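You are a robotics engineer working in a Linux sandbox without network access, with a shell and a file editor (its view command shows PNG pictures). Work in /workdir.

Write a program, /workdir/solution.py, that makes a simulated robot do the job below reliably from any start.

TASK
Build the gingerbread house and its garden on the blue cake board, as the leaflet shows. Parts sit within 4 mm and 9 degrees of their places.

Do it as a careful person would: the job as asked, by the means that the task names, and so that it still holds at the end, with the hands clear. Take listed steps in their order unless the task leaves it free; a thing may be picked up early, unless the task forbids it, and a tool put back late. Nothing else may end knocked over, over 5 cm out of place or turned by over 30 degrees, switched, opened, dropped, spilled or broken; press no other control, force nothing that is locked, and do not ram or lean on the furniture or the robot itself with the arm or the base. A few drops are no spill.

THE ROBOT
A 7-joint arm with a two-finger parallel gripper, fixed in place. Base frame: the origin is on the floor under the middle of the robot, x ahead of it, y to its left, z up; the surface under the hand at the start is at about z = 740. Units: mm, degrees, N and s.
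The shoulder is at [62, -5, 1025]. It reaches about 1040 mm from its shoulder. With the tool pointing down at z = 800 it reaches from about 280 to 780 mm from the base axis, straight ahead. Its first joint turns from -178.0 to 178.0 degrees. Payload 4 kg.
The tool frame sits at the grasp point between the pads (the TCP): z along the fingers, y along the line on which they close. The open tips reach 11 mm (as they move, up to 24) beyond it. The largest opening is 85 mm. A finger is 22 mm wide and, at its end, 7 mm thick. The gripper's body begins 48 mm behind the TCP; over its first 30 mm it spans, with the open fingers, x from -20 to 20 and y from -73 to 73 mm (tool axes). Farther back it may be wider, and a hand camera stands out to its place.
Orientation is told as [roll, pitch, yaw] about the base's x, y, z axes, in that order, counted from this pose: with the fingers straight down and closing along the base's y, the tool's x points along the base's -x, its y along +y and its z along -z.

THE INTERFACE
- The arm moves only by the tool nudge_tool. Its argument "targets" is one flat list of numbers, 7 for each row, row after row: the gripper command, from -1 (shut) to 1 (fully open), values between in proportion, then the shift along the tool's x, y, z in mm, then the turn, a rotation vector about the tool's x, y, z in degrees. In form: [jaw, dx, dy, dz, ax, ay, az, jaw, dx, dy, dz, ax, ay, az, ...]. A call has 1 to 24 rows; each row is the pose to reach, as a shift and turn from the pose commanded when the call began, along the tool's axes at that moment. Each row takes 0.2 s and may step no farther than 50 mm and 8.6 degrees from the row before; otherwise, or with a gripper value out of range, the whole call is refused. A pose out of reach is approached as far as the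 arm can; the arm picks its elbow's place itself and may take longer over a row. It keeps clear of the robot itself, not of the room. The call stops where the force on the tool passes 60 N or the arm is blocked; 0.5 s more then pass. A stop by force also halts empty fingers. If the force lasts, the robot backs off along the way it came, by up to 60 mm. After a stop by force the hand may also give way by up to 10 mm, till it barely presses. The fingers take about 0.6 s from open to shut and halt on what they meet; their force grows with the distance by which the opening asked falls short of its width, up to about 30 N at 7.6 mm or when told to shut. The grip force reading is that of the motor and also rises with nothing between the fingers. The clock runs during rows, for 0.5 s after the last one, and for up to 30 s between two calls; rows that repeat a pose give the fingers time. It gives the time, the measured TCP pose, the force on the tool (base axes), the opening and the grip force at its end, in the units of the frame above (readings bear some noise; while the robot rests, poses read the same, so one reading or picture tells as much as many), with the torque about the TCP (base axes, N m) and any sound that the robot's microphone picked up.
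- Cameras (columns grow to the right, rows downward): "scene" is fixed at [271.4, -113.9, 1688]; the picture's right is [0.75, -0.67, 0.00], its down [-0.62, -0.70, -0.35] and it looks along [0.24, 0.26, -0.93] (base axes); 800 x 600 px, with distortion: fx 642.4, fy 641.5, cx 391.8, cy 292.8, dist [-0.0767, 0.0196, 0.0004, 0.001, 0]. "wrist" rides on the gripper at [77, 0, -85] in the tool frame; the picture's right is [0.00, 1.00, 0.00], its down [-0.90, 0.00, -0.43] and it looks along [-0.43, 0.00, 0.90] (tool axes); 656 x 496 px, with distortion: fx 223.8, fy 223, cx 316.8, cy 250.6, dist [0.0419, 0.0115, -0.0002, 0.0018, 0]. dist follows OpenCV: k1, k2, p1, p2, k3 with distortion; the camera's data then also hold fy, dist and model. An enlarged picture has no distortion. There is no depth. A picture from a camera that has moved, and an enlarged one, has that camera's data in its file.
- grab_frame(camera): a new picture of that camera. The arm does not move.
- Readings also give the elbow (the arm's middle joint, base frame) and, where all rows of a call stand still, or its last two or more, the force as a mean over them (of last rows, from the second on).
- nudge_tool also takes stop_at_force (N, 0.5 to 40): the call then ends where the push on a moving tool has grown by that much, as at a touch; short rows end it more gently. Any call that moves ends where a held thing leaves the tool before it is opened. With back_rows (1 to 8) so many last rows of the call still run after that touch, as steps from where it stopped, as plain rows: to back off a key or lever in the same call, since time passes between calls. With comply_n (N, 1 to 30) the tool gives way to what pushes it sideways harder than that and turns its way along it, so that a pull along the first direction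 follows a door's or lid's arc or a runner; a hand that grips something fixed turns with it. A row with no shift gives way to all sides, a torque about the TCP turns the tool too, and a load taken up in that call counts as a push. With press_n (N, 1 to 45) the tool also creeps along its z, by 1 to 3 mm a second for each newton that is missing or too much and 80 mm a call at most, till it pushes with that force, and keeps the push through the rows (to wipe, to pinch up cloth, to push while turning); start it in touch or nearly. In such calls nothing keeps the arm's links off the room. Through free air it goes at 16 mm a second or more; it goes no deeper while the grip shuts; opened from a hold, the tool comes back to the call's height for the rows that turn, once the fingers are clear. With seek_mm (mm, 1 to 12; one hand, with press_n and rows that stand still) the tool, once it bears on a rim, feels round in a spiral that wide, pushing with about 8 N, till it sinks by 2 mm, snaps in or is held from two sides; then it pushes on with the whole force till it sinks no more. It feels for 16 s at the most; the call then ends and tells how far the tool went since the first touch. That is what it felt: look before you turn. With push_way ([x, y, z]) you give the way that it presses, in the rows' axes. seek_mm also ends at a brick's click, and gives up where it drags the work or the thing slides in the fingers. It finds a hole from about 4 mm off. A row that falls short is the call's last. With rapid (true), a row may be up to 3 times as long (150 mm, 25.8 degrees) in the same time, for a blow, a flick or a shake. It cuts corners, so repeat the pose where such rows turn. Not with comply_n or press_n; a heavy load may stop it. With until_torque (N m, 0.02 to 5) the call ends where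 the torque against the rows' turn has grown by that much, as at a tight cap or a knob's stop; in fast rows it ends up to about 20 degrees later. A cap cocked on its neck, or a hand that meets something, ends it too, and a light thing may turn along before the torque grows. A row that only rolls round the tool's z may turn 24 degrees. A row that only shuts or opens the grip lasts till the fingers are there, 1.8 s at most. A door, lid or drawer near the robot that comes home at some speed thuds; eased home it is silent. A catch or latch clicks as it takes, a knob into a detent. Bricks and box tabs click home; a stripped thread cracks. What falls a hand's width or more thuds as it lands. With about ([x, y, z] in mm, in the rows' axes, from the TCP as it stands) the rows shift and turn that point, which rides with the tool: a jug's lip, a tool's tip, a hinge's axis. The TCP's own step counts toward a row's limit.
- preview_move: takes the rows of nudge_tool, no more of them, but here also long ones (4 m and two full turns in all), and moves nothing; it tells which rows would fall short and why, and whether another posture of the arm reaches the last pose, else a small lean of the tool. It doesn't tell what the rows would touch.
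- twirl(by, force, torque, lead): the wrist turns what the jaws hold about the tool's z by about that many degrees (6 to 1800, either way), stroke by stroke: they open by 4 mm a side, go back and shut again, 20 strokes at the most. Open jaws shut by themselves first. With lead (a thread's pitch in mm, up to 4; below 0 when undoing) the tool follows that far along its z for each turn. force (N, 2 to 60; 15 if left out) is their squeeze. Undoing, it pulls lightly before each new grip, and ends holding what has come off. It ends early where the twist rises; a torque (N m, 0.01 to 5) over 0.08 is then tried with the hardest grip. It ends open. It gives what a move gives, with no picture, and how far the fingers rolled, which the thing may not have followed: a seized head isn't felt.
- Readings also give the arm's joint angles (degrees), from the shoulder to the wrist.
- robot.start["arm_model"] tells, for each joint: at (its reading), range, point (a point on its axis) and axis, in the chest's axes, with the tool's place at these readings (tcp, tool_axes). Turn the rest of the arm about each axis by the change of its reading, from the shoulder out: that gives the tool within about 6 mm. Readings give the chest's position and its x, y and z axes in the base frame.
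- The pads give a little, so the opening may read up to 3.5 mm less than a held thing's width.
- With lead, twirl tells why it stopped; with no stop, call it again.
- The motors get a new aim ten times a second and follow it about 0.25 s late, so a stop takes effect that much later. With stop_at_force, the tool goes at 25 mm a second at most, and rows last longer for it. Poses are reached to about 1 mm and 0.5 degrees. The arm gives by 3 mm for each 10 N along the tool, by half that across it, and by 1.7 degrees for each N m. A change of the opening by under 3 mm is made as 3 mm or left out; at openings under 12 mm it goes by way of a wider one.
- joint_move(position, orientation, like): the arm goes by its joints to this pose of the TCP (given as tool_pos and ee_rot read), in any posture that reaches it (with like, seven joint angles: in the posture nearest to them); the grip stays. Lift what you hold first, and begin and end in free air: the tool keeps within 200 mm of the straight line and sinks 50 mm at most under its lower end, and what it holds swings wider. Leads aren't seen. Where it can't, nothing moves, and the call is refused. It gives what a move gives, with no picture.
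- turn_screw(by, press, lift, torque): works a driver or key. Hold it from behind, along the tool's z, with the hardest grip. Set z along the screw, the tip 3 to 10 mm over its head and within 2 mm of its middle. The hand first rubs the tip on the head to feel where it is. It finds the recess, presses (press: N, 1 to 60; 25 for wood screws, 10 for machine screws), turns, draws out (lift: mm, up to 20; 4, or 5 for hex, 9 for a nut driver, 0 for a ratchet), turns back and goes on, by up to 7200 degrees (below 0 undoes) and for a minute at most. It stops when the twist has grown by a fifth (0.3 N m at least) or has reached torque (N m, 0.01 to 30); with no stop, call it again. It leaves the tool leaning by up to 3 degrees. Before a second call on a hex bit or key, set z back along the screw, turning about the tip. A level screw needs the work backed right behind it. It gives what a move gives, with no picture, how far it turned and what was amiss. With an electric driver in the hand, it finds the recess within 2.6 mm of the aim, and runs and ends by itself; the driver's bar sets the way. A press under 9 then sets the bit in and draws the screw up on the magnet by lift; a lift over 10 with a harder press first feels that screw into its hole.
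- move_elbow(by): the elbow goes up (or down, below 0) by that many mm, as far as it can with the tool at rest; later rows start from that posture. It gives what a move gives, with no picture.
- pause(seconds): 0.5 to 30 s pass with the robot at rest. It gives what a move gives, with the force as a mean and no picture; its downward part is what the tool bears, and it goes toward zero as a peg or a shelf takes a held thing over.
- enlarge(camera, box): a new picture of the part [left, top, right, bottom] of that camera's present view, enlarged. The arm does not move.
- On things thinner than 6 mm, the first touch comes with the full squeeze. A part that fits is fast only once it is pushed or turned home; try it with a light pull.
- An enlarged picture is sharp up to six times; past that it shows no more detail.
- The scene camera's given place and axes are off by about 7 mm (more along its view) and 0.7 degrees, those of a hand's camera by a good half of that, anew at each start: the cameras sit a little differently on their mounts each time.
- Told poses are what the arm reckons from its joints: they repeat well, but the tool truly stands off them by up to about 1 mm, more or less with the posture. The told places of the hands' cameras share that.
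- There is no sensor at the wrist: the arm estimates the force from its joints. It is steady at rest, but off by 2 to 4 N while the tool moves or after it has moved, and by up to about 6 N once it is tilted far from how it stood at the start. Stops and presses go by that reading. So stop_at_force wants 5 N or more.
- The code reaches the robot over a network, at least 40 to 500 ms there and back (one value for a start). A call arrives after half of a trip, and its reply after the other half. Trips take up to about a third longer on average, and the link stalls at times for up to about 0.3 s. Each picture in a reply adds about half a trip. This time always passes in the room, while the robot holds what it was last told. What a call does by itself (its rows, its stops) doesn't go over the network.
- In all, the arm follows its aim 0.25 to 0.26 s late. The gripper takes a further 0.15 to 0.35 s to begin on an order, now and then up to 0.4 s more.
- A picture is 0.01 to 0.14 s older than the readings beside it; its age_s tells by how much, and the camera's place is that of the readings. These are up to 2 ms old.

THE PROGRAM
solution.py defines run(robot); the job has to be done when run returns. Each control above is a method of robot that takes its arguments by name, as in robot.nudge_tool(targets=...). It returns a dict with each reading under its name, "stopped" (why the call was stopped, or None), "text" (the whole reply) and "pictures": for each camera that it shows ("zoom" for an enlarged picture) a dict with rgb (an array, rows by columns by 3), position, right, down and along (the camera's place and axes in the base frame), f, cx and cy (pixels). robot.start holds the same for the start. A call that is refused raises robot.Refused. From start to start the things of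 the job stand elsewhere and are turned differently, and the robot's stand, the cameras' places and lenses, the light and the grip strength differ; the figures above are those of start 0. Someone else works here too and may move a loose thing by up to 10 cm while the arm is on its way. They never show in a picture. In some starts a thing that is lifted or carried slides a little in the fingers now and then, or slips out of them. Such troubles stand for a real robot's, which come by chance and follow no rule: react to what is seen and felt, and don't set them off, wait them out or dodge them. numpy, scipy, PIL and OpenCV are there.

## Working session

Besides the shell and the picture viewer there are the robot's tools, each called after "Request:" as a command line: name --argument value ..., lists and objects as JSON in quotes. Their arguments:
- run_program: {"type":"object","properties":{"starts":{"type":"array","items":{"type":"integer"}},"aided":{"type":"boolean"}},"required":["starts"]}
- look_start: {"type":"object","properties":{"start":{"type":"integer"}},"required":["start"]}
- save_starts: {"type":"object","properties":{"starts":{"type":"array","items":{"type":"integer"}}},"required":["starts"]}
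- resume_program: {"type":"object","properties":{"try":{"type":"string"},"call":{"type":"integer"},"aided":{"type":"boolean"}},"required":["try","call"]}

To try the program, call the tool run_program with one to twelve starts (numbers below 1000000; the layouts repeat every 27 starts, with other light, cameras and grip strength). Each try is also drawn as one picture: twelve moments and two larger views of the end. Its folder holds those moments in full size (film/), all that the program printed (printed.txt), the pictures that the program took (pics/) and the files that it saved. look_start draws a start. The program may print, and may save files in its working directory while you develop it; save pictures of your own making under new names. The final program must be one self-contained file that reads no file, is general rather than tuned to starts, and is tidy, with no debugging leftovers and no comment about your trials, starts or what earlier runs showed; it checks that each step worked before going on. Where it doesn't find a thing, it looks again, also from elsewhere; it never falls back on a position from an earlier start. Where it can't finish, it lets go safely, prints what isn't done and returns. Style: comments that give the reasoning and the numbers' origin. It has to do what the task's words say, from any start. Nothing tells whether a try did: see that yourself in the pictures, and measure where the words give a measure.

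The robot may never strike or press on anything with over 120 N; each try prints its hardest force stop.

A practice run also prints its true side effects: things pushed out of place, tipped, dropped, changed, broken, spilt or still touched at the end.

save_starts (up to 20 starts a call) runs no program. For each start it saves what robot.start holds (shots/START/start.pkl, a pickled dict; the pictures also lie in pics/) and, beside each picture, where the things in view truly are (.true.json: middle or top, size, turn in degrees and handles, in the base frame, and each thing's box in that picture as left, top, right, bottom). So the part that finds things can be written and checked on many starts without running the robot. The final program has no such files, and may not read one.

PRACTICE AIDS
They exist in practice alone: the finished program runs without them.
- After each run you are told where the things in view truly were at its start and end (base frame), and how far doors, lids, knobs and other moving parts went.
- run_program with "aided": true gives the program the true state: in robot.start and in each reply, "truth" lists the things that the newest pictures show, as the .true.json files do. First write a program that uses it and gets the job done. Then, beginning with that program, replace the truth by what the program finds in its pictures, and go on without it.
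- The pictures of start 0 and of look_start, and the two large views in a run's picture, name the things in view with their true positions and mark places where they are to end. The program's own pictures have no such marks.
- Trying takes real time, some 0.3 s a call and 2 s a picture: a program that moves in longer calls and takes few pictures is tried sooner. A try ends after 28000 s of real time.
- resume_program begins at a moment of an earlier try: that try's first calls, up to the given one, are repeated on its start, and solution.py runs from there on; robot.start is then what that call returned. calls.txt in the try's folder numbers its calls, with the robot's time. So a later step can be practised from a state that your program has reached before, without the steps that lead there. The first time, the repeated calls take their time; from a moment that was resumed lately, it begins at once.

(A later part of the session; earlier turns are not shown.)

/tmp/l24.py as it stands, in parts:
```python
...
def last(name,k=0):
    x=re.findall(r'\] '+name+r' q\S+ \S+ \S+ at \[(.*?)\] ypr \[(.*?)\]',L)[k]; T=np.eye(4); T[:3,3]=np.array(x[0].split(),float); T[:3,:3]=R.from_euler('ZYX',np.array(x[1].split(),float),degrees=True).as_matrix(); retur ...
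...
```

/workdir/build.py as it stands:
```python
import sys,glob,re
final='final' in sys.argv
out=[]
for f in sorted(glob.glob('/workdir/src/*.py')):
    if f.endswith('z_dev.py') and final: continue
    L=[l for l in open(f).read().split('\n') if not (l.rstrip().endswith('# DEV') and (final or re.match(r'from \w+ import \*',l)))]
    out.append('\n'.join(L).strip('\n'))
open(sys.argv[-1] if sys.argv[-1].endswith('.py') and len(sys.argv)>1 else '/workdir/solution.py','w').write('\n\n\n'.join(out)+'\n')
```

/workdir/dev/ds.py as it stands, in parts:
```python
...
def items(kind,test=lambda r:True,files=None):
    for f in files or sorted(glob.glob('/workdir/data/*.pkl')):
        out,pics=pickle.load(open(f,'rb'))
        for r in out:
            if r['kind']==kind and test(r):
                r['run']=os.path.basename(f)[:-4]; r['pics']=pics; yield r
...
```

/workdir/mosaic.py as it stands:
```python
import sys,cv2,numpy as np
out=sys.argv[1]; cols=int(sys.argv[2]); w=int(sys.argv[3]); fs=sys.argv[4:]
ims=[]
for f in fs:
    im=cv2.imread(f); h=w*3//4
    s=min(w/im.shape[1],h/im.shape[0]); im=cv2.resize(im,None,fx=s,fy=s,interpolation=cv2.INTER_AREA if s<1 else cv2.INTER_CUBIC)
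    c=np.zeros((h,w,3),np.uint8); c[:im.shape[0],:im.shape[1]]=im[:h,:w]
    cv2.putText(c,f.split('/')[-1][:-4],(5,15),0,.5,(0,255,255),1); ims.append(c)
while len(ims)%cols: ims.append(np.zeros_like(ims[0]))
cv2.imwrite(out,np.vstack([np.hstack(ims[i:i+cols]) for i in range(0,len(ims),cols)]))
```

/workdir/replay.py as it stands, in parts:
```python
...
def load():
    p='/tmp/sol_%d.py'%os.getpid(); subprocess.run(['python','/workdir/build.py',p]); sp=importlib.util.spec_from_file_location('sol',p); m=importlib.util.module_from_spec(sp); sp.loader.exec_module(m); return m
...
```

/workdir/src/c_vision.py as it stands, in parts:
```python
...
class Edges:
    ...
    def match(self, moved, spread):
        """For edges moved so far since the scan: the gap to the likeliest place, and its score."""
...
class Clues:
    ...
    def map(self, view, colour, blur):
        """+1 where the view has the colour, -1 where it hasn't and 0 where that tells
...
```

```bash
cd /workdir && for n in 087 093 096 099 105 107 113 115 119; do python -c "
import json;d=json.load(open('runs/078_start1053/pics/${n}_zoom.json'));print('$n',{k:d[k] for k in d if k in ('t','position','along','f','age_s')})"; done; grep -n enlarge runs/078_start1053/calls.txt | awk '{print $1,$2}' | tr '\n' ';'; ls runs/078_start1053/pics/*.png | wc -l; ls runs/078_start1053/film; cat src/z_dev.py | head -120
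```

```text
087 {'position': [653.1, 211.1, 989.2], 'along': [-0.4298, -0.0348, -0.9023], 'f': 494.4, 'age_s': 0.033}
093 {'position': [653.3, 210.7, 949.6], 'along': [-0.4293, -0.0293, -0.9027], 'f': 504.4, 'age_s': 0.025}
096 {'position': [561.2, 305.0, 923.9], 'along': [0.1234, -0.7029, -0.7005], 'f': 1116.4, 'age_s': 0.045}
099 {'position': [392.8, 464.7, 944.7], 'along': [-0.0055, -0.4314, -0.9022], 'f': 596.7, 'age_s': 0.013}
105 {'position': [660.0, 123.7, 1000.8], 'along': [-0.4285, -0.0302, -0.903], 'f': 492.3, 'age_s': 0.018}
107 {'position': [659.8, 122.4, 988.7], 'along': [-0.429, -0.0266, -0.9029], 'f': 492.3, 'age_s': 0.027}
113 {'position': [659.9, 122.7, 949.3], 'along': [-0.429, -0.0309, -0.9028], 'f': 502.8, 'age_s': 0.035}
115 {'position': [597.7, 18.5, 923.9], 'along': [-0.1247, 0.7012, -0.702], 'f': 1124.8, 'age_s': 0.019}
119 {'position': [465.0, -3.2, 913.9], 'along': [-0.2085, -0.3712, -0.9048], 'f': 410.7, 'age_s': 0.045}
5:5 13.3;7:7 15.8;9:9 18.8;11:11 28.8;13:13 32.6;16:16 39.6;20:20 51.0;22:22 60.9;24:24 66.1;27:27 76.5;29:29 79.8;32:32 111.2;37:37 121.0;39:39 123.7;43:43 131.4;45:45 134.8;47:47 140.2;51:51 148.3;53:53 150.9;57:57 158.6;59:59 162.8;61:61 168.5;66:66 179.5;68:68 182.2;73:73 193.5;76:76 200.8;78:78 205.5;83:83 217.1;85:85 219.8;90:90 231.3;92:92 237.2;95:95 247.2;114:114 276.2;116:116 278.8;118:118 281.9;120:120 292.7;122:122 295.1;124:124 301.0;126:126 304.6;128:128 313.9;130:130 316.4;132:132 319.5;134:134 331.0;136:136 335.9;138:138 338.5;140:140 345.7;142:142 348.6;145:145 352.9;147:147 364.8;149:149 368.4;151:151 372.7;153:153 382.2;155:155 385.2;158:158 389.5;160:160 400.4;162:162 403.4;164:164 407.7;166:166 416.8;168:168 419.8;171:171 424.3;173:173 435.3;175:175 438.9;177:177 443.1;179:179 452.3;181:181 455.2;184:184 459.8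;186:186 470.9;188:188 474.5;190:190 478.8;192:192 488.1;194:194 491.0;197:197 495.5;199:199 506.1;201:201 508.9;203:203 513.2;205:205 522.1;207:207 525.0;210:210 529.5;80
00_0s.png
01_29s.png
02_61s.png
03_108s.png
04_135s.png
05_163s.png
06_205s.png
07_243s.png
08_314s.png
09_368s.png
10_471s.png
11_538s.png
import json, time, os
_t0=time.process_time(); _state={'t':0,'n':0,'dir':'.'}
def _fmt(a):
    if type(a).__name__=='Fit':
        if a.T is None: return 'none'
        e=Rotation.from_matrix(a.T[:3,:3]).as_euler('ZYX',degrees=True)
        return 'q%.2f/%.2f s%.2f n%d at %s ypr %s'%(a.quality,a.weakest,a.support,a.count,np.round(a.T[:3,3],1),np.round(e,1))
    if isinstance(a,dict) and 'tool_pos' in a:
        _state['t']=a['t']; return '%s %s o%s g%s F%s q%s %s %s'%(a['tool_pos'],a['ee_rot'],a['opening'],a['grasp_force'],a['force'],[round(x) for x in a['joint angles']],a.get('stopped') or '',a.get('heard') or '')
    if isinstance(a,np.ndarray): return str(np.round(a,2))
    if isinstance(a,(float,np.floating)): return '%.2f'%a
    return str(a)
def log(*a):
    np.set_printoptions(suppress=True,linewidth=200)
    s=' '.join(_fmt(x) for x in a)
    with open(_state['dir']+'/log.txt','a') as f: print('[%.0f/%.0f]'%(_state['t'],time.process_time()-_t0),s,file=f)
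def record(view,picture,arm):
    _state['n']+=1; view.n=_state['n']; known=_state.setdefault('known',[]); b=_state.get('bench')
    for t in _truth():
        same=[k for k in known if k['name']==t['name']]; d=[np.linalg.norm(np.subtract(k['centre'],t['centre'])) for k in same]
        if b.held and _is(b.held,t) and np.linalg.norm(apply(arm.T@b.in_hand,b.held.solid.middle)-t['centre'])<25: continue
        if not same or min(d)>2.5 or abs(same[int(np.argmin(d))]['tilt']-t['tilt'])>4:
            if same and _state['n']>7: log('MOVED',t['name'],t['centre'],t['yaw'],t['tilt'],'pic',_state['n'])
            known.insert(0,t)
def _truth():
    t=_state.get('truth') or []
    return t.get('things',[]) if isinstance(t,dict) else t
def _is(part,t): return part.name.replace('left ','').replace('right ','') in t['name']
def true_err(part,bench):
    B=[t for t in _truth() if 'board' in t['name']]; c=[t for t in _truth() if _is(part,t)]
    if not B or not c: return ''
    B=pose((*B[0]['centre'][:2],BOARD_TOP),z=heading(bench.board.T)); g=apply(part.goal,part.solid.middle)
    t=min(c,key=lambda t:np.linalg.norm(apply(B,g)-t['centre']))
    return 'TRUE %s tilt %s'%(np.round(apply(inv(B),t['centre'])-g,1),t['tilt'])
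def true_off(part,T):
    if T is None: return ''
    c=[t for t in _truth() if _is(part,t)]
    if not c: return ''
    t=min(c,key=lambda t:np.linalg.norm(apply(T,part.solid.middle)-t['centre']))
    return 'true-est %s tilt %s/%.0f yaw %s/%.0f'%(np.round(apply(inv(T),t['centre'])-part.solid.middle,1),t['tilt'],angle(T[:3,2],Z),t['yaw'],heading(T))
def show(tag,views,items,bench=None):
    if not _state.get('show'): return
    for v in views:
        im=np.ascontiguousarray((255*(v.rgb[...,::-1]/255)**.75).astype(np.uint8))
        sets=[(s,T,v,[x for i,x in enumerate(items) if i!=j],(0,255,0)) for j,(s,T) in enumerate(items)]
        if bench is not None and bench.held:
            b=copy.copy(v); b.screens=v.screens[:1]; sets.append((*bench.screens(v.T@inv(bench.arm.camera))[1],b,items,(255,0,255)))
        for s,T,w,o,c in sets:
            if np.linalg.norm(v.project(apply(T,s.middle))-v.size/2)>2000: continue
            e=Edges(s,T,w,o)
            for uv,r in zip(v.project(apply(T,e.p)),e.rim):
                if r or c[0]: cv2.circle(im,tuple(int(x) for x in np.round(uv*8)),6,c if r else (255,255,0),-1,cv2.LINE_AA,3)
        cv2.imwrite(_state['dir']+'/%03d_%s.jpg'%(v.n,tag.replace(' ','_')),im)
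def _plain(x):
    if isinstance(x,dict): return {k:_plain(v) for k,v in x.items() if k not in ('rgb','text')}
    if isinstance(x,(list,tuple)): return [_plain(v) for v in x]
    if isinstance(x,np.ndarray): return x.tolist()
    return x
class Tape:
    def __init__(s,robot):
        s.r=robot; s.start=robot.start
        if 'wrist' not in s.start.get('pictures',{}): s.start={**robot.start,**robot.grab_frame(camera='wrist')}
        s.x=0; s.Refused=robot.Refused; s.f=open('tape.txt','w'); print(json.dumps(_plain(s.start)),file=s.f)
    def __getattr__(s,name):
        def call(**kw):
            try: r=getattr(s.r,name)(**kw)
            except s.Refused as ex:
                print(json.dumps((name,str(ex))),file=s.f,flush=True); raise
            print(json.dumps((name,_plain(r))),file=s.f,flush=True); _state['truth']=r.get('truth') or _state.get('truth'); return r
        return call
MODE='full'
def survey_only(B):
    import pickle
    b=B.bench
    for p in b.parts:
        if p.base is None:
            try:
                if p.T is None: B.finder.seek(p)
                B.finder.study(p)
            except Setback as e: print(p.name,e)
    pickle.dump({t.name:(t.T,t.base and t.base.name) for t in b.things},open(_state['dir']+'/state.pkl','wb'))
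def lolli_test(B):
    b,P=B.bench,B.planner
    for k in range(3):
        for p in b.parts[9:11]:
            for n in range(8):
                try:
                    if k and not n: B.carry(p,P.aside(p))
                    B.advance(b.held or p)
                    if b.in_place(p): break
                except Setback as e:
                    print(p.name,e); log('SETBACK',p.name,e)
                    try: B.recover()
                    except Setback as e: print('recover',e)
def drop_test(B):
    global TRIES
    TRIES=30
    b,arm=B.bench,B.arm; travel=b.travel; left={b.parts[4]:1,b.parts[5]:2}; rng=np.random.default_rng(int(b.board.T[0,3]*1000))
    def dropping(T):
        p=b.held
        if left.get(p) and b.grip.width==17.7 and T[2,3]>850 and apart(arm.T,T)[0]>100:
            left[p]-=1
            path=b.way_to(T); far=[i for i,P in enumerate(path) if np.linalg.norm((P-T)[:2,3])>55]
            k=max(1,int(far[-1]*rng.uniform(.55,1)))
            arm.follow(path[:k+1],45); log('TESTDROP',p.name,arm.T[:3,3],lean(arm.T))
            keep=arm.asked; arm.jaw(30); arm.jaw(keep)
            arm.stopped='test drop'; raise Setback('test drop')
        travel(T)
    b.travel=dropping
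    undone=B.undone; B.undone=lambda:[p for p in undone() if p in b.parts[:6]]
def resume_state(B):
    st=json.loads(STATE); b=B.bench; by={t.name:t for t in b.things}
    for t in b.things: t.T,t.base=None if st[t.name][0] is None else np.array(st[t.name][0]),by.get(st[t.name][1])
    for p in b.parts: p.last=p.holder.T@p.rest
    b.arm.mount,b.arm.cast=np.array(st['mount']),np.array(st['cast'])
    b.arm.jaw(60); B.finder.take_stock()
    undone=B.undone; B.undone=lambda:[p for p in undone() if p in b.parts[:UPTO]]
UPTO=6
STATE=''
def flip_test(B):
```

```bash
cd /workdir && python mosaic.py /tmp/m.jpg 2 656 runs/078_start1053/pics/{119,140,142,147}_zoom.png && for n in 119 140 142 144 147; do python -c "
import json;d=json.load(open('runs/078_start1053/pics/${n}_zoom.json'));print('$n',{k:d[k] for k in d if k in ('t','position','along','f','age_s')})"; done; cat replay.py | head -60
```

```text
119 {'position': [465.0, -3.2, 913.9], 'along': [-0.2085, -0.3712, -0.9048], 'f': 410.7, 'age_s': 0.045}
140 {'position': [431.5, -40.9, 1205.1], 'along': [-0.0993, 0.0096, -0.995], 'f': 412.9, 'age_s': 0.029}
142 {'position': [415.1, 124.0, 1205.5], 'along': [-0.0955, -0.0272, -0.995], 'f': 412.9, 'age_s': 0.044}
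144 {'position': [338.6, 269.9, 1205.5], 'along': [-0.0762, -0.057, -0.9955], 'f': 415.1, 'age_s': 0.016}
147 {'position': [455.6, 4.9, 911.7], 'along': [-0.6684, -0.2443, -0.7026], 'f': 568.1, 'age_s': 0.032}
import sys,pickle,os,glob,subprocess,importlib.util,traceback,json,numpy as np
def load():
    p='/tmp/sol_%d.py'%os.getpid(); subprocess.run(['python','/workdir/build.py',p]); sp=importlib.util.spec_from_file_location('sol',p); m=importlib.util.module_from_spec(sp); sp.loader.exec_module(m); return m
class End(BaseException): pass
class Replay:
    replay=True
    class Refused(Exception): pass
    def __init__(s,d,limit=10**9):
        s.f=open(d+'/tape.txt'); s.n=0; s.limit=limit
        s.pics=sorted(glob.glob(d+'/pics/*.png'),key=lambda p:int(os.path.basename(p).split('_')[0]))
        st=json.loads(s.f.readline())
        if 'wrist' not in st.get('pictures',{}):
            st.setdefault('pictures',{})['wrist']=json.load(open(next(f for f in s.pics if f.endswith('_wrist.png'))[:-3]+'json'))
        s.start=s.fill(st)
    def fill(s,r):
        import cv2
        for cam,p in (r.get('pictures') or {}).items():
            f=next((f for f in s.pics if f.endswith('_'+cam+'.png')),None)
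            if f is None: raise End('pictures ended')
            s.pics.remove(f)
            for k in ('position','right','down','along','dist'):
                if k in p: p[k]=np.array(p[k])
            p['rgb']=np.ascontiguousarray(cv2.imread(f)[...,::-1])
        return r
    def __getattr__(s,name):
        def call(**kw):
            l=s.f.readline()
            if not l: raise End('tape ended')
            n,r=json.loads(l)
            s.n+=1
            if s.n>s.limit: raise End('limit')
            if n!=name: raise End('diverged at call %d: %s vs %s'%(s.n,name,n))
            if isinstance(r,str): raise s.Refused(r)
            s.m._state['truth']=r.get('truth') or s.m._state.get('truth')
            return s.fill(r)
        return call
def truth(start):
    th=[]
    for c in ('scene','wrist'):
        for t in json.load(open(f'/workdir/shots/{start%27}/pics/000_{c}.true.json'))['things']:
            if not any(u['name']==t['name'] and u['centre']==t['centre'] for u in th): th.append(t)
    return th
def replay(d,show=True,limit=10**9,m=None):
    m=m or load(); o=d+'/re'; os.makedirs(o,exist_ok=True)
    for f in glob.glob(o+'/*'): os.remove(f)
    m._state.update(dir=o,show=show,n=0)
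    Replay.m=m
    try: m.run(Replay(d,limit))
    except End as e: print(e)
    return m
if __name__=='__main__': replay(sys.argv[1].rstrip('/'),limit=int(sys.argv[2]) if len(sys.argv)>2 else 10**9)
```

View /tmp/m.jpg

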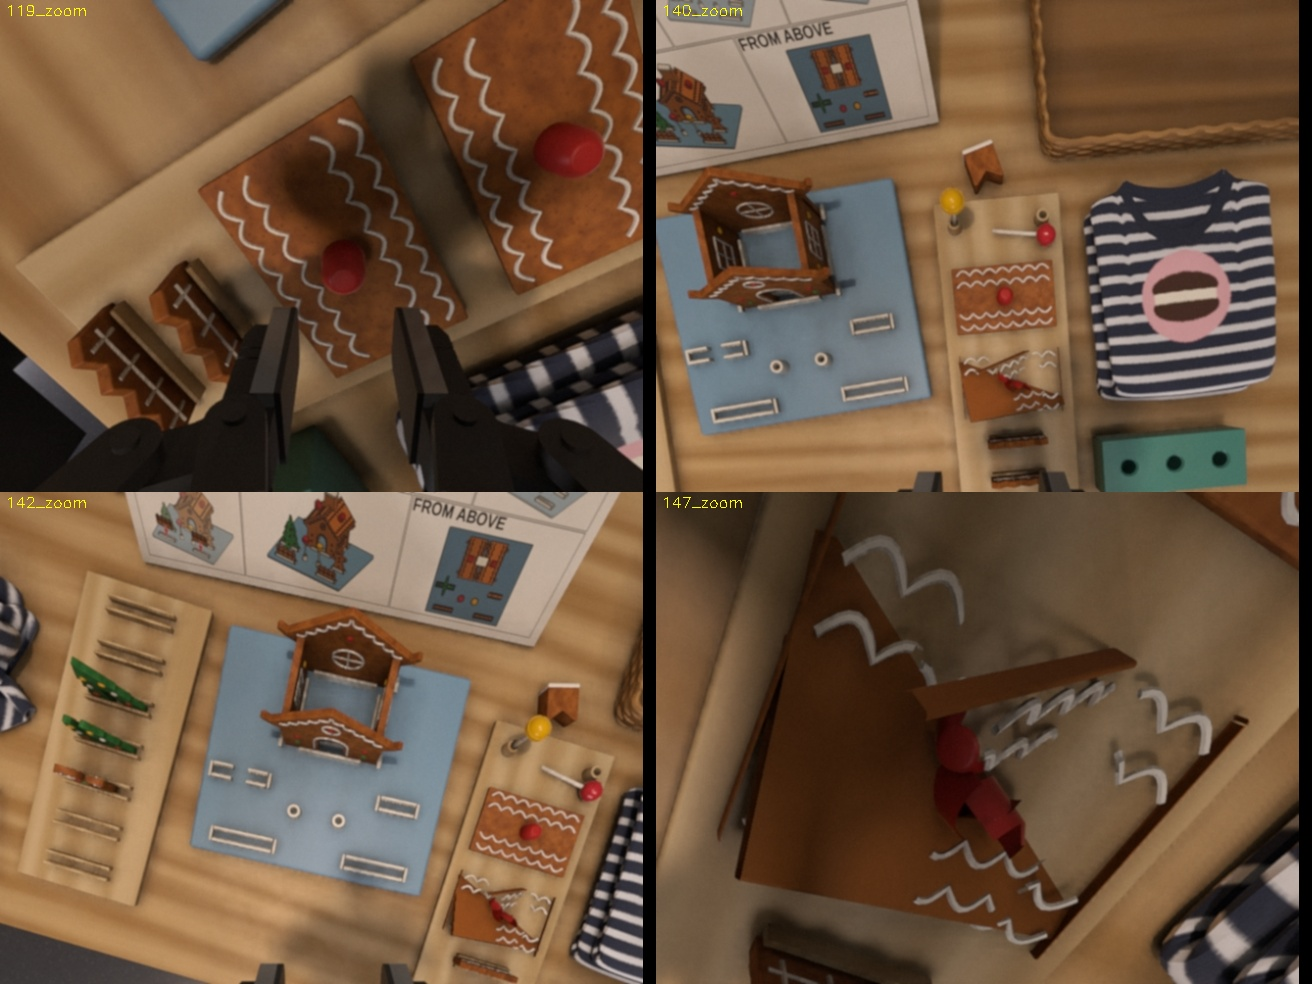

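```bash
cd /workdir && cat > dev/pinch_probe.py <<'EOF'
def show(tag, r):
    print(tag, r['t'], r['tool_pos'], r['ee_rot'], 'open', r['opening'], 'grip', r['grasp_force'], 'F', r['force'], r.get('stopped'), {k: r[k] for k in r if k in ('heard', 'sound', 'sounds')})
def run(robot):
    show('start', robot.start)
    print(robot.start.get('text'))
    print([t for t in robot.start.get('truth') or [] if 'roof' in t['name']])
    def jaw(o):
        return robot.nudge_tool(targets=[2 * o / 85 - 1, 0, 0, 0, 0, 0, 0])
    for short in (0.9, 1.1, 1.3, 1.5, 1.7):
        r = jaw(17.7 - short); show('close %.1f' % short, r)
        if short < 1.4: print(r['text'])
        show('open', jaw(29))
EOF
cp dev/pinch_probe.py solution.py
```

```text
(no output)
```

Request:
resume_program --try "runs/078_start1053" --call 96 --aided true

```text
start 1053: the program ran to its end; ended at 265 s after 10 calls; force stops 0; side effects: roof broken; picture: runs/079_start1053/film.png
truly, at the start (base frame, mm): blue cake board middle [528.0, 159.0, 754.0], turned -86.0 degrees; gingerbread window gable middle [572.0, 387.0, 803.0], turned -90.0 degrees; gingerbread door gable middle [617.0, 387.0, 803.0], turned -90.0 degrees; gingerbread side piece middle [347.0, 389.0, 781.0], turned -90.0 degrees; gingerbread side piece middle [392.0, 389.0, 781.0], turned -90.0 degrees; gingerbread roof piece middle [428.0, -68.0, 762.0], turned 0.0 degrees; gingerbread roof piece middle [520.0, -68.0, 762.0], turned 0.0 degrees; gingerbread chimney middle [655.0, -57.0, 751.0], turned 106.0 degrees; forked tree half middle [482.0, 388.0, 783.0], turned -90.0 degrees; pointed tree half middle [527.0, 388.0, 793.0], turned -90.0 degrees; gingerbread figure middle [437.0, 388.0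, 783.0], turned -90.0 degrees; red lollipop middle [582.0, -93.0, 758.0], turned -14.0 degrees; yellow lollipop middle [600.0, -23.0, 784.0], turned -90.0 degrees; gingerbread fence middle [323.0, -68.0, 766.0], turned -90.0 degrees; gingerbread fence middle [365.0, -68.0, 766.0], turned -90.0 degrees; flat holder middle [463.0, -68.0, 752.0], turned -90.0 degrees
truly, at the end (base frame, mm): blue cake board middle [528.0, 159.0, 754.0], turned -86.0 degrees; gingerbread window gable middle [619.0, 166.0, 807.0], turned -86.0 degrees; gingerbread door gable middle [541.0, 159.0, 807.0], turned -86.0 degrees; gingerbread side piece middle [577.0, 207.0, 785.0], turned -176.0 degrees; gingerbread side piece middle [583.0, 119.0, 785.0], turned -176.0 degrees; gingerbread roof piece middle [-10900.0, -7950.0, -59988.0], turned 0.0 degrees; gingerbread roof piece middle [520.0, -68.0, 762.0], turned 0.0 degrees; gingerbread chimney middle [655.0, -57.0, 751.0], turned 106.0 degrees; forked tree half middle [482.0, 388.0, 783.0], turned -90.0 degrees; pointed tree half middle [527.0, 388.0, 793.0], turned -90.0 degrees; gingerbread figure middle [437.0, 388.0, 783.0], turned -90.0 degrees; red lollipop middle [584.0, -94.0, 757.0], turned -14.0 degrees; yellow lollipop middle [600.0, -23.0, 784.0], turned -90.0 degrees; gingerbread fence middle [323.0, -68.0, 766.0], turned -90.0 degrees; gingerbread fence middle [365.0, -68.0, 766.0], turned -90.0 degrees; flat holder middle [463.0, -68.0, 752.0], turned -90.0 degrees
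se 0.9 251.3 [427.8, -68.3, 783.6] [-0.1, 0.6, -120.1] open 17.6 grip 1.3 F [-1.4, -0.8, 3.1] None {}
t: 251.3
tool_pos: [427.8, -68.3, 783.6]
ee_rot: [-0.1, 0.6, -120.1]
force: [-1.4, -0.8, 3.1]
mean force: [-1.03, -0.64, 2.24]
moment: [0.2, -0.3, 0.01]
opening: 17.6
grasp_force: 1.3
joint angles: [-16.0, 34.1, -6.6, 119.6, 7.1, 26.6, 64.1]
elbow: [285.1, -70.0, 1374.1]
joints allow a turn about the tool's z of: [310.0, -170.0]
chest position: [-0.0, 0.1, 1024.8]
chest axes: [[1.0, 0.0, 0.0], [0.0, 1.0, 0.0], [0.0, 0.0, 1.0]]
open 252.5 [427.7, -68.3, 783.5] [-0.1, 0.6, -120.1] open 28.8 grip 0.0 F [-0.9, -1.2, 1.2] None {}
close 1.1 255.4 [427.3, -68.1, 783.8] [0.1, 0.3, -120.1] open 16.4 grip 0.6 F [0.1, -1.4, 2.8] stopped in row 1: the held thing left the tool; the commanded pose is now the measured one {'heard': 'crash'}
t: 255.4
tool_pos: [427.3, -68.1, 783.8]
ee_rot: [0.1, 0.3, -120.1]
force: [0.1, -1.4, 2.8]
mean force: [-0.67, -1.19, 1.55]
moment: [0.3, 0.1, 0.05]
opening: 16.4
grasp_force: 0.6
joint angles: [-15.5, 33.9, -6.2, 119.9, 7.3, 26.2, 63.6]
elbow: [284.2, -68.1, 1374.1]
joints allow a turn about the tool's z of: [310.0, -170.0]
chest position: [-0.0, 0.1, 1024.8]
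chest axes: [[1.0, 0.0, 0.0], [0.0, 1.0, 0.0], [0.0, 0.0, 1.0]]
heard: crash
stopped in row 1: the held thing left the tool; the commanded pose is now the measured one
open 256.9 [427.1, -68.1, 783.9] [0.1, 0.3, -120.1] open 28.4 grip 0.0 F [0.7, -2.1, 0.6] None {}
close 1.3 258.2 [427.1, -68.1, 784.0] [0.1, 0.3, -120.1] open 16.4 grip 0.1 F [0.8, -2.0, 0.7] None {}
t: 258.2
tool_pos: [427.1, -68.1, 784.0]
ee_rot: [0.1, 0.3, -120.1]
force: [0.8, -2.0, 0.7]
mean force: [0.77, -1.98, 0.72]
moment: [0.29, 0.07, 0.04]
opening: 16.4
grasp_force: 0.1
joint angles: [-15.5, 33.9, -6.3, 119.9, 7.3, 26.3, 63.6]
elbow: [284.2, -68.1, 1374.1]
joints allow a turn about the tool's z of: [310.0, -170.0]
chest position: [-0.0, 0.1, 1024.8]
chest axes: [[1.0, 0.0, 0.0], [0.0, 1.0, 0.0], [0.0, 0.0, 1.0]]
open 259.8 [427.1, -68.0, 784.0] [0.1, 0.3, -120.1] open 28.8 grip 0.1 F [0.7, -2.0, 0.7] None {}
close 1.5 260.9 [427.1, -68.0, 784.0] [0.1, 0.3, -120.1] open 16.8 grip 0.0 F [0.7, -2.0, 0.7] None {}
open 262.1 [427.1, -68.1, 784.0] [0.1, 0.3, -120.1] open 28.8 grip 0.0 F [0.7, -2.0, 0.7] None {}
close 1.7 263.4 [427.2, -68.1, 784.0] [0.1, 0.3, -120.1] open 15.6 grip 0.1 F [0.8, -2.1, 0.8] None {}
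open 264.7 [427.1, -68.0, 784.0] [0.1, 0.3, -120.1] open 28.8 grip 0.1 F [0.7, -2.1, 0.6] None {}
```

```bash
cd /workdir && cp bak/solution_final_070.py solution.py && grep -n "def pinch" -A22 src/*.py | cut -c1-170 | head -40; ls runs/*/log.txt | wc -l; grep -h "pinch" runs/04[0-6]*/log.txt | head -40; cat runs/079_start1053/printed.txt | head -24
```

```text
src/d_arm.py:175:    def pinch(self, width, shortfalls, firm):
src/d_arm.py-176-        """Close on a thing of this width with 2 to 5 N; False if it isn't what was expected.
src/d_arm.py-177-
src/d_arm.py-178-        The pads' give keeps the squeeze that low while the opening asked lies 0.7 to 1 mm under
src/d_arm.py-179-        the width. Beyond that come 20 N, which snap gingerbread, so the ask goes down in small
src/d_arm.py-180-        steps. Changes of under 3 mm aren't made as asked, so each try starts from the open hand.
src/d_arm.py-181-        """
src/d_arm.py-182-        wide = self.asked
src/d_arm.py-183-        for short in shortfalls:
src/d_arm.py-184-            self.jaw(width - short)
src/d_arm.py-185-            log("pinch", width, short, self.opening, self.squeeze)  # DEV
src/d_arm.py-186-            if self.squeeze > (1.2 if short == shortfalls[-1] else firm):
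src/d_arm.py-187-                return abs(self.opening - width) < 2
src/d_arm.py-188-            self.jaw(wide)
src/d_arm.py-189-        return False
src/d_arm.py-190-
src/d_arm.py-191-    def look(self, points, margin):
src/d_arm.py-192-        """An enlarged hand picture of the part of the view that holds these points."""
src/d_arm.py-193-        lens = self.lens
src/d_arm.py-194-        p = apply(inv(self.T @ self.camera), points)
src/d_arm.py-195-        p = p[:, :2] / p[:, 2:].clip(20)
src/d_arm.py-196-        p *= 1 + lens["dist"][0] * np.sum(p ** 2, 1, keepdims=True).clip(0, 3)
src/d_arm.py-197-        uv = p * lens["f"] + (lens["cx"], lens["cy"])
138
[107/38] pinch 7.00 0.75 7.20 2.60
[134/41] pinch 7.00 0.75 6.90 3.80
[161/45] pinch 7.00 0.75 6.90 4.10
[193/48] pinch 7.00 0.75 6.90 4.40
[227/51] pinch 17.70 0.90 17.70 2.30
[259/56] pinch 17.70 0.90 17.70 3.00
[303/65] pinch 32 0.90 32.10 1.50
[305/65] pinch 32 1.10 32.10 2.60
[337/70] pinch 32 0.90 32.10 2.40
[365/73] pinch 7.00 0.75 7.20 4.30
[394/76] pinch 7.00 0.75 7.20 2.90
[438/87] pinch 20.20 2.00 20.70 6.70
[500/97] pinch 22.60 2.00 22.50 4.20
[538/101] pinch 22 2.00 21.90 4.80
[566/104] pinch 7.00 0.75 7.20 1.40
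[568/104] pinch 7.00 0.85 6.90 3.00
[603/106] pinch 7.00 0.75 6.90 2.40
[640/109] pinch 7.00 0.75 6.90 2.80
[93/28] pinch 7.00 0.75 7.10 0.70
[96/28] pinch 7.00 0.85 7.10 3.00
[133/32] pinch 7.00 0.75 7.10 5.00
[170/35] pinch 7.00 0.75 7.10 5.40
[202/38] pinch 7.00 0.75 7.10 0.20
[204/38] pinch 7.00 0.85 6.90 1.40
[207/38] pinch 7.00 0.95 6.90 3.90
[240/43] pinch 17.70 0.90 17.60 2.80
[318/62] pinch 17.70 0.90 17.60 3.70
[347/66] pinch 22 0.90 22.00 2.50
[374/69] pinch 7.00 0.75 6.90 4.30
[413/71] pinch 7.00 0.75 7.10 4.00
[444/74] pinch 22 2.00 22.40 6.50
[494/79] pinch 20.95 2.00 20.90 4.20
[536/82] pinch 7.00 0.75 6.90 1.40
[538/82] pinch 7.00 0.85 6.90 3.80
[572/85] pinch 7.00 0.75 6.90 3.80
[606/87] pinch 7.00 0.75 6.90 5.00
[106/29] pinch 7.00 0.75 7.20 4.20
[134/32] pinch 7.00 0.75 7.20 3.90
[162/35] pinch 7.00 0.75 7.20 4.20
[196/38] pinch 7.00 0.75 6.80 3.90
start 250.2 [427.2, -68.4, 783.6] [0.3, 0.3, -120.1] open 28.8 grip 0.1 F [-0.4, -0.4, 1.7] None {}
t: 250.2
tool_pos: [427.2, -68.4, 783.6]
ee_rot: [0.3, 0.3, -120.1]
force: [-0.4, -0.4, 1.7]
moment: [0.04, -0.07, -0.04]
opening: 28.8
grasp_force: 0.1
joint angles: [-15.4, 33.9, -6.1, 120.1, 7.4, 26.0, 63.6]
elbow: [283.9, -67.0, 1373.9]
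joints allow a turn about the tool's z of: [310.0, -170.0]
chest position: [-0.0, 0.1, 1024.8]
chest axes: [[1.0, 0.0, 0.0], [0.0, 1.0, 0.0], [0.0, 0.0, 1.0]]
[{'name': 'gingerbread roof piece', 'centre': [428.0, -68.0, 762.0], 'size': [69.0, 108.0, 25.0], 'yaw': 0.0, 'tilt': 0, 'foot_top_z': [750.0, 775.0]}, {'name': 'gingerbread roof piece', 'centre': [520.0, -68.0, 762.0], 'size': [69.0, 108.0, 25.0], 'yaw': 0.0, 'tilt': 0, 'foot_top_z': [750.0, 775.0]}]
close 0.9 251.3 [427.8, -68.3, 783.6] [-0.1, 0.6, -120.1] open 17.6 grip 1.3 F [-1.4, -0.8, 3.1] None {}
t: 251.3
tool_pos: [427.8, -68.3, 783.6]
ee_rot: [-0.1, 0.6, -120.1]
force: [-1.4, -0.8, 3.1]
mean force: [-1.03, -0.64, 2.24]
moment: [0.2, -0.3, 0.01]
opening: 17.6
grasp_force: 1.3
joint angles: [-16.0, 34.1, -6.6, 119.6, 7.1, 26.6, 64.1]
```

```bash
cd /workdir && ls dev; ls src; ls runs/*/tape.txt | awk -F/ '{print $2}' | tr '\n' ' '; ls holds data | head -30
```

```text
aim.py
at.sh
bias.py
boardfit.py
boardfit2.py
boardfit3.py
boardopt.py
boardz.py
cal.pkl
cal2.pkl
cmp.py
colours.py
data.py
dbg1.py
dbg2.py
dbg3.py
dbg4.py
dbg5.py
dbg6.py
dbg7.py
ds.py
dumpholds.py
dumpstate.py
dumpviews.py
ed.py
endcheck.py
entries.py
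findb.py
hold.py
holdtest.py
hov.py
inspect_solution.py
kin.py
landings.py
lolli.py
lolli2.py
mem.py
mkresume.py
partfit.py
partopt.py
pinch_probe.py
pinches.py
plantest.py
pmodels.py
poses16.pkl
probe_solution.py
pw.py
r1018.json
r1025.json
rect.py
roofnormal.py
rooftest.py
scenecal16.pkl
setstate.sh
shapes.py
state0.pkl
state1.pkl
state10.pkl
state1018u.pkl
state12.pkl
state13.pkl
state14.pkl
state15.pkl
state17.pkl
state17b.pkl
state18.pkl
state2.pkl
state20.pkl
state20b.pkl
state22.pkl
state24.pkl
state3.pkl
state4.pkl
state5.pkl
state7.pkl
state8.pkl
state9.pkl
stud.py
stud2.py
sum.py
tools.py
unused.py
why.py
why2.py
xbase.py
xtra.py
a_geom.py
b_models.py
c_vision.py
d_arm.py
e_parts.py
f_bench.py
g_finder.py
h_planner.py
i_builder.py
z_dev.py
021_start3 021_start7 022_start0 022_start2 022_start22 022_start3 022_start5 022_start7 023_start28 023_start31 023_start35 023_start36 023_start37 023_start39 023_start40 023_start41 023_start42 023_start44 023_start45 023_start47 024_start0 024_start2 024_start3 024_start44 025_start30 025_start32 026_start27 026_start29 026_start34 026_start49 026_start51 027_start27 027_start29 028_start2 028_start3 028_start6 029_start2 029_start6 029_start7 030_start11 030_start2 030_start6 031_start11 031_start44 032_start30 032_start33 032_start38 032_start43 032_start46 032_start50 033_start58 033_start60 033_start68 033_start71 033_start74 034_start58 034_start71 035_start101 035_start55 035_start62 035_start78 035_start98 036_start63 036_start64 036_start66 036_start67 036_start69 037_start100 037_start104 037_start69 037_start92 037_start97 038_start17 038_start5 038_start69 038_start71 039_start102 039_start106 039_start107 039_start81 039_start99 040_start108 040_start109 040_start112 040_start113 040_start116 041_start113 041_start140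 041_start152 041_start33 041_start43 042_start200 042_start201 042_start202 042_start203 042_start204 042_start205 043_start152 043_start202 043_start205 044_start152 044_start202 044_start204 044_start205 044_start206 044_start207 045_start205 045_start207 045_start208 045_start209 045_start210 045_start211 046_start212 046_start213 046_start214 046_start215 046_start216 046_start217 061_start1025 063_start1002 063_start1018 063_start1022 063_start1025 064_start1018 065_start1018 066_start1025 067_start1003 067_start1008 067_start1025 068_start1003 068_start1008 068_start1025 069_start1005 069_start1008 069_start1014 069_start1021 data:
033_start58.pkl
033_start60.pkl
033_start68.pkl
033_start71.pkl
033_start74.pkl
old

holds:
035_start62.pkl
035_start78.pkl
035_start98.pkl
037_start92.pkl
039_start102.pkl
039_start106.pkl
039_start107.pkl
039_start81.pkl
039_start99.pkl
040_start108.pkl
040_start109.pkl
040_start112.pkl
040_start116.pkl
041_start113.pkl
041_start140.pkl
041_start152.pkl
041_start33.pkl
041_start43.pkl
042_start200.pkl
042_start201.pkl
042_start202.pkl
```

```bash
cd /workdir && cat dev/pinches.py; cat > /tmp/pk.py <<'EOF'
import glob,re,collections,numpy as np
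D=collections.defaultdict(list)
for f in sorted(glob.glob('runs/*/log.txt')):
    seq=[];last=None
    for l in open(f):
        m=re.match(r'\[(\d+)/\d+\] pinch (\S+) (\S+) (\S+) (\S+)',l)
        if not m: continue
        t,w,s,o,g=map(float,m.groups())
        if last and (last[1]!=w or s<=last[2] or t-last[0]>8): D[last[1]].append((f.split('/')[1],seq)); seq=[]
        seq.append((s,o,g)); last=(t,w,s)
    if seq: D[last[1]].append((f.split('/')[1],seq))
print({w:len(v) for w,v in D.items() if len(v)>5})
for w in (17.7,):
    by=collections.defaultdict(list)
    for r,seq in D[w]:
        for s,o,g in seq: by[s].append((o,g))
    for s in sorted(by):
        a=np.array(by[s]); print(w,s,len(a),'grip pct',np.percentile(a[:,1],[0,5,25,50,75,95,100]).round(1),'open',collections.Counter(a[:,0]).most_common())
    for r,seq in D[w]:
        if len(seq)>1 or seq[-1][2]>6: print(r,seq)
EOF
python /tmp/pk.py
```

```text
import glob,re,sys,collections
for d in sorted(glob.glob('/workdir/runs/02[2-9]*')+glob.glob('/workdir/runs/0[3-9]*')):
    try: L=open(d+'/log.txt').read().split('\n')
    except: continue
    seq=[];part=None;out=[]
    for l in L:
        s=l[l.find(']')+2:]
        if s.startswith('plan'): part=s[5:16]
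        if s.startswith('pinch 7'): a=s.split(); seq.append('%s:%s/%s'%(a[2].rstrip('0').lstrip('0'),a[3][:3],a[4][:-1]))
        elif seq and not s.startswith('   arm'):
            if len(sys.argv)>1 or float(seq[-1].split('/')[1])>4 or len(seq)<3 or len(seq)>5: print(d[-12:],part,' '.join(seq))
            seq=[]
{7.0: 738, 17.7: 206, 22.0: 186, 32.0: 21, 22.6: 26, 22.55: 6, 20.2: 10, 21.71: 8, 69.2: 10, 63.92: 7}
17.7 0.9 174 grip pct [0.2 0.6 1.4 2.  2.8 3.6 4.5] open [(np.float64(17.6), 94), (np.float64(17.7), 34), (np.float64(17.5), 19), (np.float64(17.8), 9), (np.float64(18.1), 9), (np.float64(17.9), 5), (np.float64(18.0), 4)]
17.7 1.0 32 grip pct [0.  0.8 1.3 1.8 2.1 3.1 3.6] open [(np.float64(17.6), 15), (np.float64(17.5), 9), (np.float64(17.7), 5), (np.float64(17.2), 2), (np.float64(16.0), 1)]
17.7 1.1 89 grip pct [ 1.4  1.7  2.3  2.6  2.9  3.6 10.3] open [(np.float64(17.6), 47), (np.float64(17.7), 19), (np.float64(17.5), 14), (np.float64(17.8), 5), (np.float64(17.9), 3), (np.float64(18.1), 1)]
17.7 1.3 41 grip pct [0.1 1.9 2.2 2.7 3.3 3.9 8.9] open [(np.float64(17.6), 22), (np.float64(17.5), 9), (np.float64(17.7), 6), (np.float64(17.2), 3), (np.float64(16.0), 1)]
17.7 1.5 5 grip pct [2.  2.2 3.  3.9 4.7 8.4 9.3] open [(np.float64(17.6), 3), (np.float64(17.7), 1), (np.float64(17.5), 1)]
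17.7 1.6 6 grip pct [0.  0.4 1.9 2.8 3.  4.8 5.4] open [(np.float64(17.6), 4), (np.float64(16.0), 1), (np.float64(17.7), 1)]
17.7 1.9 2 grip pct [0.  0.1 0.6 1.3 2.  2.5 2.6] open [(np.float64(17.6), 1), (np.float64(16.0), 1)]
17.7 2.2 1 grip pct [0. 0. 0. 0. 0. 0. 0.] open [(np.float64(15.3), 1)]
021_start7 [(1.0, 17.5, 1.6), (1.3, 17.5, 3.7)]
021_start7 [(1.0, 17.5, 1.6), (1.3, 17.5, 3.3)]
022_start0 [(1.0, 17.6, 1.7), (1.3, 17.6, 2.6)]
022_start22 [(1.0, 17.7, 1.2), (1.3, 17.7, 8.9)]
022_start22 [(1.0, 17.7, 1.3), (1.3, 17.7, 3.2)]
022_start7 [(1.0, 17.5, 2.2), (1.3, 17.2, 3.9)]
022_start7 [(1.0, 17.5, 1.9), (1.3, 17.5, 3.6)]
024_start0 [(1.0, 17.6, 1.9), (1.3, 17.6, 2.5)]
024_start2 [(1.0, 17.2, 1.6), (1.3, 17.2, 3.6)]
024_start2 [(1.0, 17.5, 1.7), (1.3, 17.5, 3.5)]
024_start3 [(1.0, 17.6, 1.8), (1.3, 17.6, 3.6)]
024_start3 [(1.0, 17.6, 1.2), (1.3, 17.6, 3.0)]
024_start44 [(1.0, 17.6, 1.7), (1.3, 17.6, 2.2), (1.6, 17.6, 3.0)]
024_start44 [(1.0, 17.2, 2.0), (1.3, 17.2, 2.5)]
025_start30 [(1.0, 17.6, 1.3), (1.3, 17.6, 2.2), (1.6, 17.6, 1.7), (1.9, 17.6, 2.6)]
025_start30 [(1.0, 16.0, 0.0), (1.3, 16.0, 0.1), (1.6, 16.0, 0.0), (1.9, 16.0, 0.0), (2.2, 15.3, 0.0)]
025_start30 [(1.0, 17.6, 1.4), (1.3, 17.6, 2.2), (1.6, 17.6, 3.0)]
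025_start32 [(1.0, 17.7, 1.8), (1.3, 17.7, 2.2), (1.6, 17.7, 5.4)]
025_start32 [(1.0, 17.7, 0.7), (1.3, 17.7, 2.7)]
026_start27 [(1.0, 17.5, 2.0), (1.3, 17.5, 3.2)]
026_start29 [(1.0, 17.5, 2.2), (1.3, 17.5, 2.9)]
026_start29 [(1.0, 17.5, 1.3), (1.3, 17.5, 2.9)]
026_start34 [(1.0, 17.6, 2.1), (1.3, 17.6, 2.9)]
026_start49 [(1.0, 17.6, 1.8), (1.3, 17.6, 3.5)]
026_start49 [(1.0, 17.6, 1.2), (1.3, 17.6, 3.0)]
026_start51 [(1.0, 17.6, 0.9), (1.3, 17.6, 2.3), (1.6, 17.6, 2.6)]
033_start58 [(0.9, 17.7, 1.4), (1.1, 17.7, 2.0)]
033_start58 [(0.9, 17.7, 0.5), (1.1, 17.7, 2.0)]
033_start60 [(0.9, 17.6, 1.0), (1.1, 17.6, 2.4)]
033_start68 [(0.9, 17.8, 1.1), (1.1, 17.8, 2.6)]
035_start101 [(0.9, 17.6, 0.5), (1.1, 17.6, 3.6)]
035_start55 [(0.9, 17.6, 1.7), (1.1, 17.6, 2.6)]
035_start62 [(0.9, 17.7, 1.7), (1.1, 17.7, 2.1)]
035_start62 [(0.9, 17.7, 1.0), (1.1, 17.7, 1.9)]
035_start78 [(0.9, 17.5, 0.7), (1.1, 17.5, 3.1)]
035_start98 [(0.9, 17.6, 1.5), (1.1, 17.6, 1.8)]
036_start63 [(0.9, 17.7, 1.3), (1.1, 17.7, 1.8)]
036_start63 [(0.9, 17.7, 1.2), (1.1, 17.7, 1.6), (1.3, 17.7, 2.1)]
036_start64 [(0.9, 17.7, 1.5), (1.1, 17.7, 2.9)]
036_start64 [(0.9, 17.7, 1.6), (1.1, 17.7, 3.1)]
036_start66 [(0.9, 17.6, 1.3), (1.1, 17.6, 2.9)]
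036_start67 [(0.9, 17.6, 1.7), (1.1, 17.6, 2.6)]
037_start100 [(0.9, 17.6, 1.4), (1.1, 17.6, 7.3)]
037_start69 [(0.9, 17.6, 0.9), (1.1, 17.6, 2.1)]
039_start106 [(0.9, 17.7, 1.3), (1.1, 17.7, 3.3)]
039_start107 [(0.9, 17.5, 1.5), (1.1, 17.5, 2.7)]
039_start107 [(0.9, 17.5, 1.1), (1.1, 17.5, 2.3)]
039_start81 [(0.9, 17.7, 1.3), (1.1, 17.7, 1.4), (1.3, 17.7, 1.6), (1.5, 17.7, 2.0)]
039_start99 [(0.9, 17.6, 1.5), (1.1, 17.6, 1.6), (1.3, 17.6, 2.5)]
039_start99 [(0.9, 17.6, 0.6), (1.1, 17.6, 1.4), (1.3, 17.6, 2.3)]
040_start112 [(0.9, 17.6, 1.9), (1.1, 17.6, 3.0)]
040_start112 [(0.9, 17.6, 1.3), (1.1, 17.6, 2.7)]
040_start116 [(0.9, 17.6, 1.2), (1.1, 17.6, 3.1)]
040_start116 [(0.9, 17.6, 0.9), (1.1, 17.6, 2.6)]
041_start113 [(0.9, 17.8, 2.1), (1.1, 17.8, 3.2)]
041_start113 [(0.9, 17.8, 0.2), (1.1, 17.8, 2.3)]
041_start140 [(0.9, 17.5, 1.9), (1.1, 17.5, 2.3)]
041_start140 [(0.9, 17.5, 2.1), (1.1, 17.5, 2.3)]
041_start152 [(0.9, 17.6, 1.9), (1.1, 17.6, 2.1), (1.3, 17.6, 2.3)]
041_start33 [(0.9, 17.5, 1.8), (1.1, 17.5, 2.4)]
041_start33 [(0.9, 17.5, 0.7), (1.1, 17.5, 2.5)]
042_start200 [(0.9, 17.6, 1.5), (1.1, 17.6, 3.2)]
042_start201 [(0.9, 17.6, 1.8), (1.1, 17.6, 1.9), (1.3, 17.6, 2.6)]
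042_start201 [(0.9, 17.6, 1.0), (1.1, 17.6, 2.0), (1.3, 17.6, 1.9), (1.5, 17.6, 9.3)]
042_start202 [(0.9, 17.6, 2.0), (1.1, 17.6, 3.6)]
042_start203 [(0.9, 17.6, 2.0), (1.1, 17.6, 2.9)]
042_start203 [(0.9, 17.6, 1.2), (1.1, 17.6, 2.4)]
042_start204 [(0.9, 17.7, 2.2), (1.1, 17.7, 3.1)]
042_start204 [(0.9, 17.7, 1.4), (1.1, 17.7, 2.8)]
042_start205 [(0.9, 17.6, 1.6), (1.1, 17.6, 2.5)]
042_start205 [(0.9, 17.6, 2.1), (1.1, 17.6, 2.6)]
043_start202 [(0.9, 17.6, 0.4), (1.1, 17.6, 2.7)]
044_start152 [(0.9, 17.6, 1.7), (1.1, 17.6, 2.6)]
044_start152 [(0.9, 17.6, 2.0), (1.1, 17.6, 2.1), (1.3, 17.6, 2.4)]
044_start202 [(0.9, 17.6, 2.2), (1.1, 17.6, 3.2)]
044_start202 [(0.9, 17.6, 0.3), (1.1, 17.6, 2.5)]
044_start204 [(0.9, 17.7, 1.4), (1.1, 17.7, 3.3)]
044_start205 [(0.9, 17.6, 1.6), (1.1, 17.6, 2.1), (1.3, 17.6, 2.0), (1.5, 17.6, 4.7)]
044_start205 [(0.9, 17.6, 1.0), (1.1, 17.6, 2.1), (1.3, 17.6, 3.4)]
044_start206 [(0.9, 17.6, 0.7), (1.1, 17.6, 2.6)]
045_start205 [(0.9, 17.6, 1.4), (1.1, 17.6, 2.1), (1.3, 17.6, 2.8)]
045_start209 [(0.9, 17.5, 1.1), (1.1, 17.5, 2.5)]
045_start209 [(0.9, 17.5, 0.4), (1.1, 17.5, 2.4)]
045_start210 [(0.9, 17.6, 0.7), (1.1, 17.6, 2.6)]
045_start211 [(0.9, 17.7, 2.0), (1.1, 17.7, 2.6)]
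045_start211 [(0.9, 17.7, 1.2), (1.1, 17.7, 3.3)]
046_start212 [(0.9, 17.5, 1.3), (1.1, 17.5, 2.1), (1.3, 17.5, 2.0), (1.5, 17.5, 3.9)]
046_start212 [(0.9, 17.5, 0.9), (1.1, 17.5, 1.5), (1.3, 17.5, 7.3)]
046_start213 [(0.9, 17.8, 2.2), (1.1, 17.8, 2.8)]
046_start213 [(0.9, 17.8, 0.9), (1.1, 17.8, 2.9)]
046_start214 [(0.9, 17.6, 1.4), (1.1, 17.6, 3.2)]
046_start215 [(0.9, 17.6, 1.3), (1.1, 17.6, 3.3)]
046_start216 [(0.9, 17.7, 1.5), (1.1, 17.7, 3.1)]
046_start217 [(0.9, 17.6, 0.5), (1.1, 17.6, 2.9)]
061_start1025 [(0.9, 17.6, 1.6), (1.1, 17.6, 2.9)]
061_start1025 [(0.9, 17.6, 1.3), (1.1, 17.6, 3.0)]
063_start1002 [(0.9, 17.5, 1.6), (1.1, 17.5, 2.7)]
063_start1002 [(0.9, 17.5, 0.2), (1.1, 17.5, 2.3)]
063_start1002 [(0.9, 17.5, 0.6), (1.1, 17.5, 2.9)]
063_start1018 [(0.9, 17.7, 1.4), (1.1, 17.7, 2.9)]
063_start1022 [(0.9, 17.6, 2.1), (1.1, 17.6, 2.8)]
063_start1022 [(0.9, 17.6, 1.4), (1.1, 17.6, 2.7)]
063_start1025 [(0.9, 17.6, 2.1), (1.1, 17.6, 2.4)]
063_start1025 [(0.9, 17.6, 0.7), (1.1, 17.6, 2.3)]
063_start1025 [(0.9, 17.6, 0.4), (1.1, 17.6, 2.3)]
065_start1018 [(0.9, 17.7, 1.8), (1.1, 17.7, 2.6)]
065_start1018 [(0.9, 17.7, 1.7), (1.1, 17.7, 2.7)]
067_start1008 [(0.9, 17.6, 2.1), (1.1, 17.6, 2.8)]
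067_start1008 [(0.9, 17.6, 1.9), (1.1, 17.6, 1.9), (1.3, 17.6, 2.0), (1.5, 17.6, 3.0)]
067_start1008 [(0.9, 17.6, 0.7), (1.1, 17.6, 2.2), (1.3, 17.6, 2.7)]
068_start1025 [(0.9, 17.9, 1.2), (1.1, 17.9, 3.5)]
069_start1008 [(0.9, 17.6, 2.1), (1.1, 17.6, 2.9)]
069_start1008 [(0.9, 17.9, 1.7), (1.1, 17.9, 3.6)]
069_start1008 [(0.9, 17.9, 1.6), (1.1, 17.9, 10.3)]
069_start1021 [(0.9, 18.1, 2.0), (1.1, 18.1, 3.5)]
```

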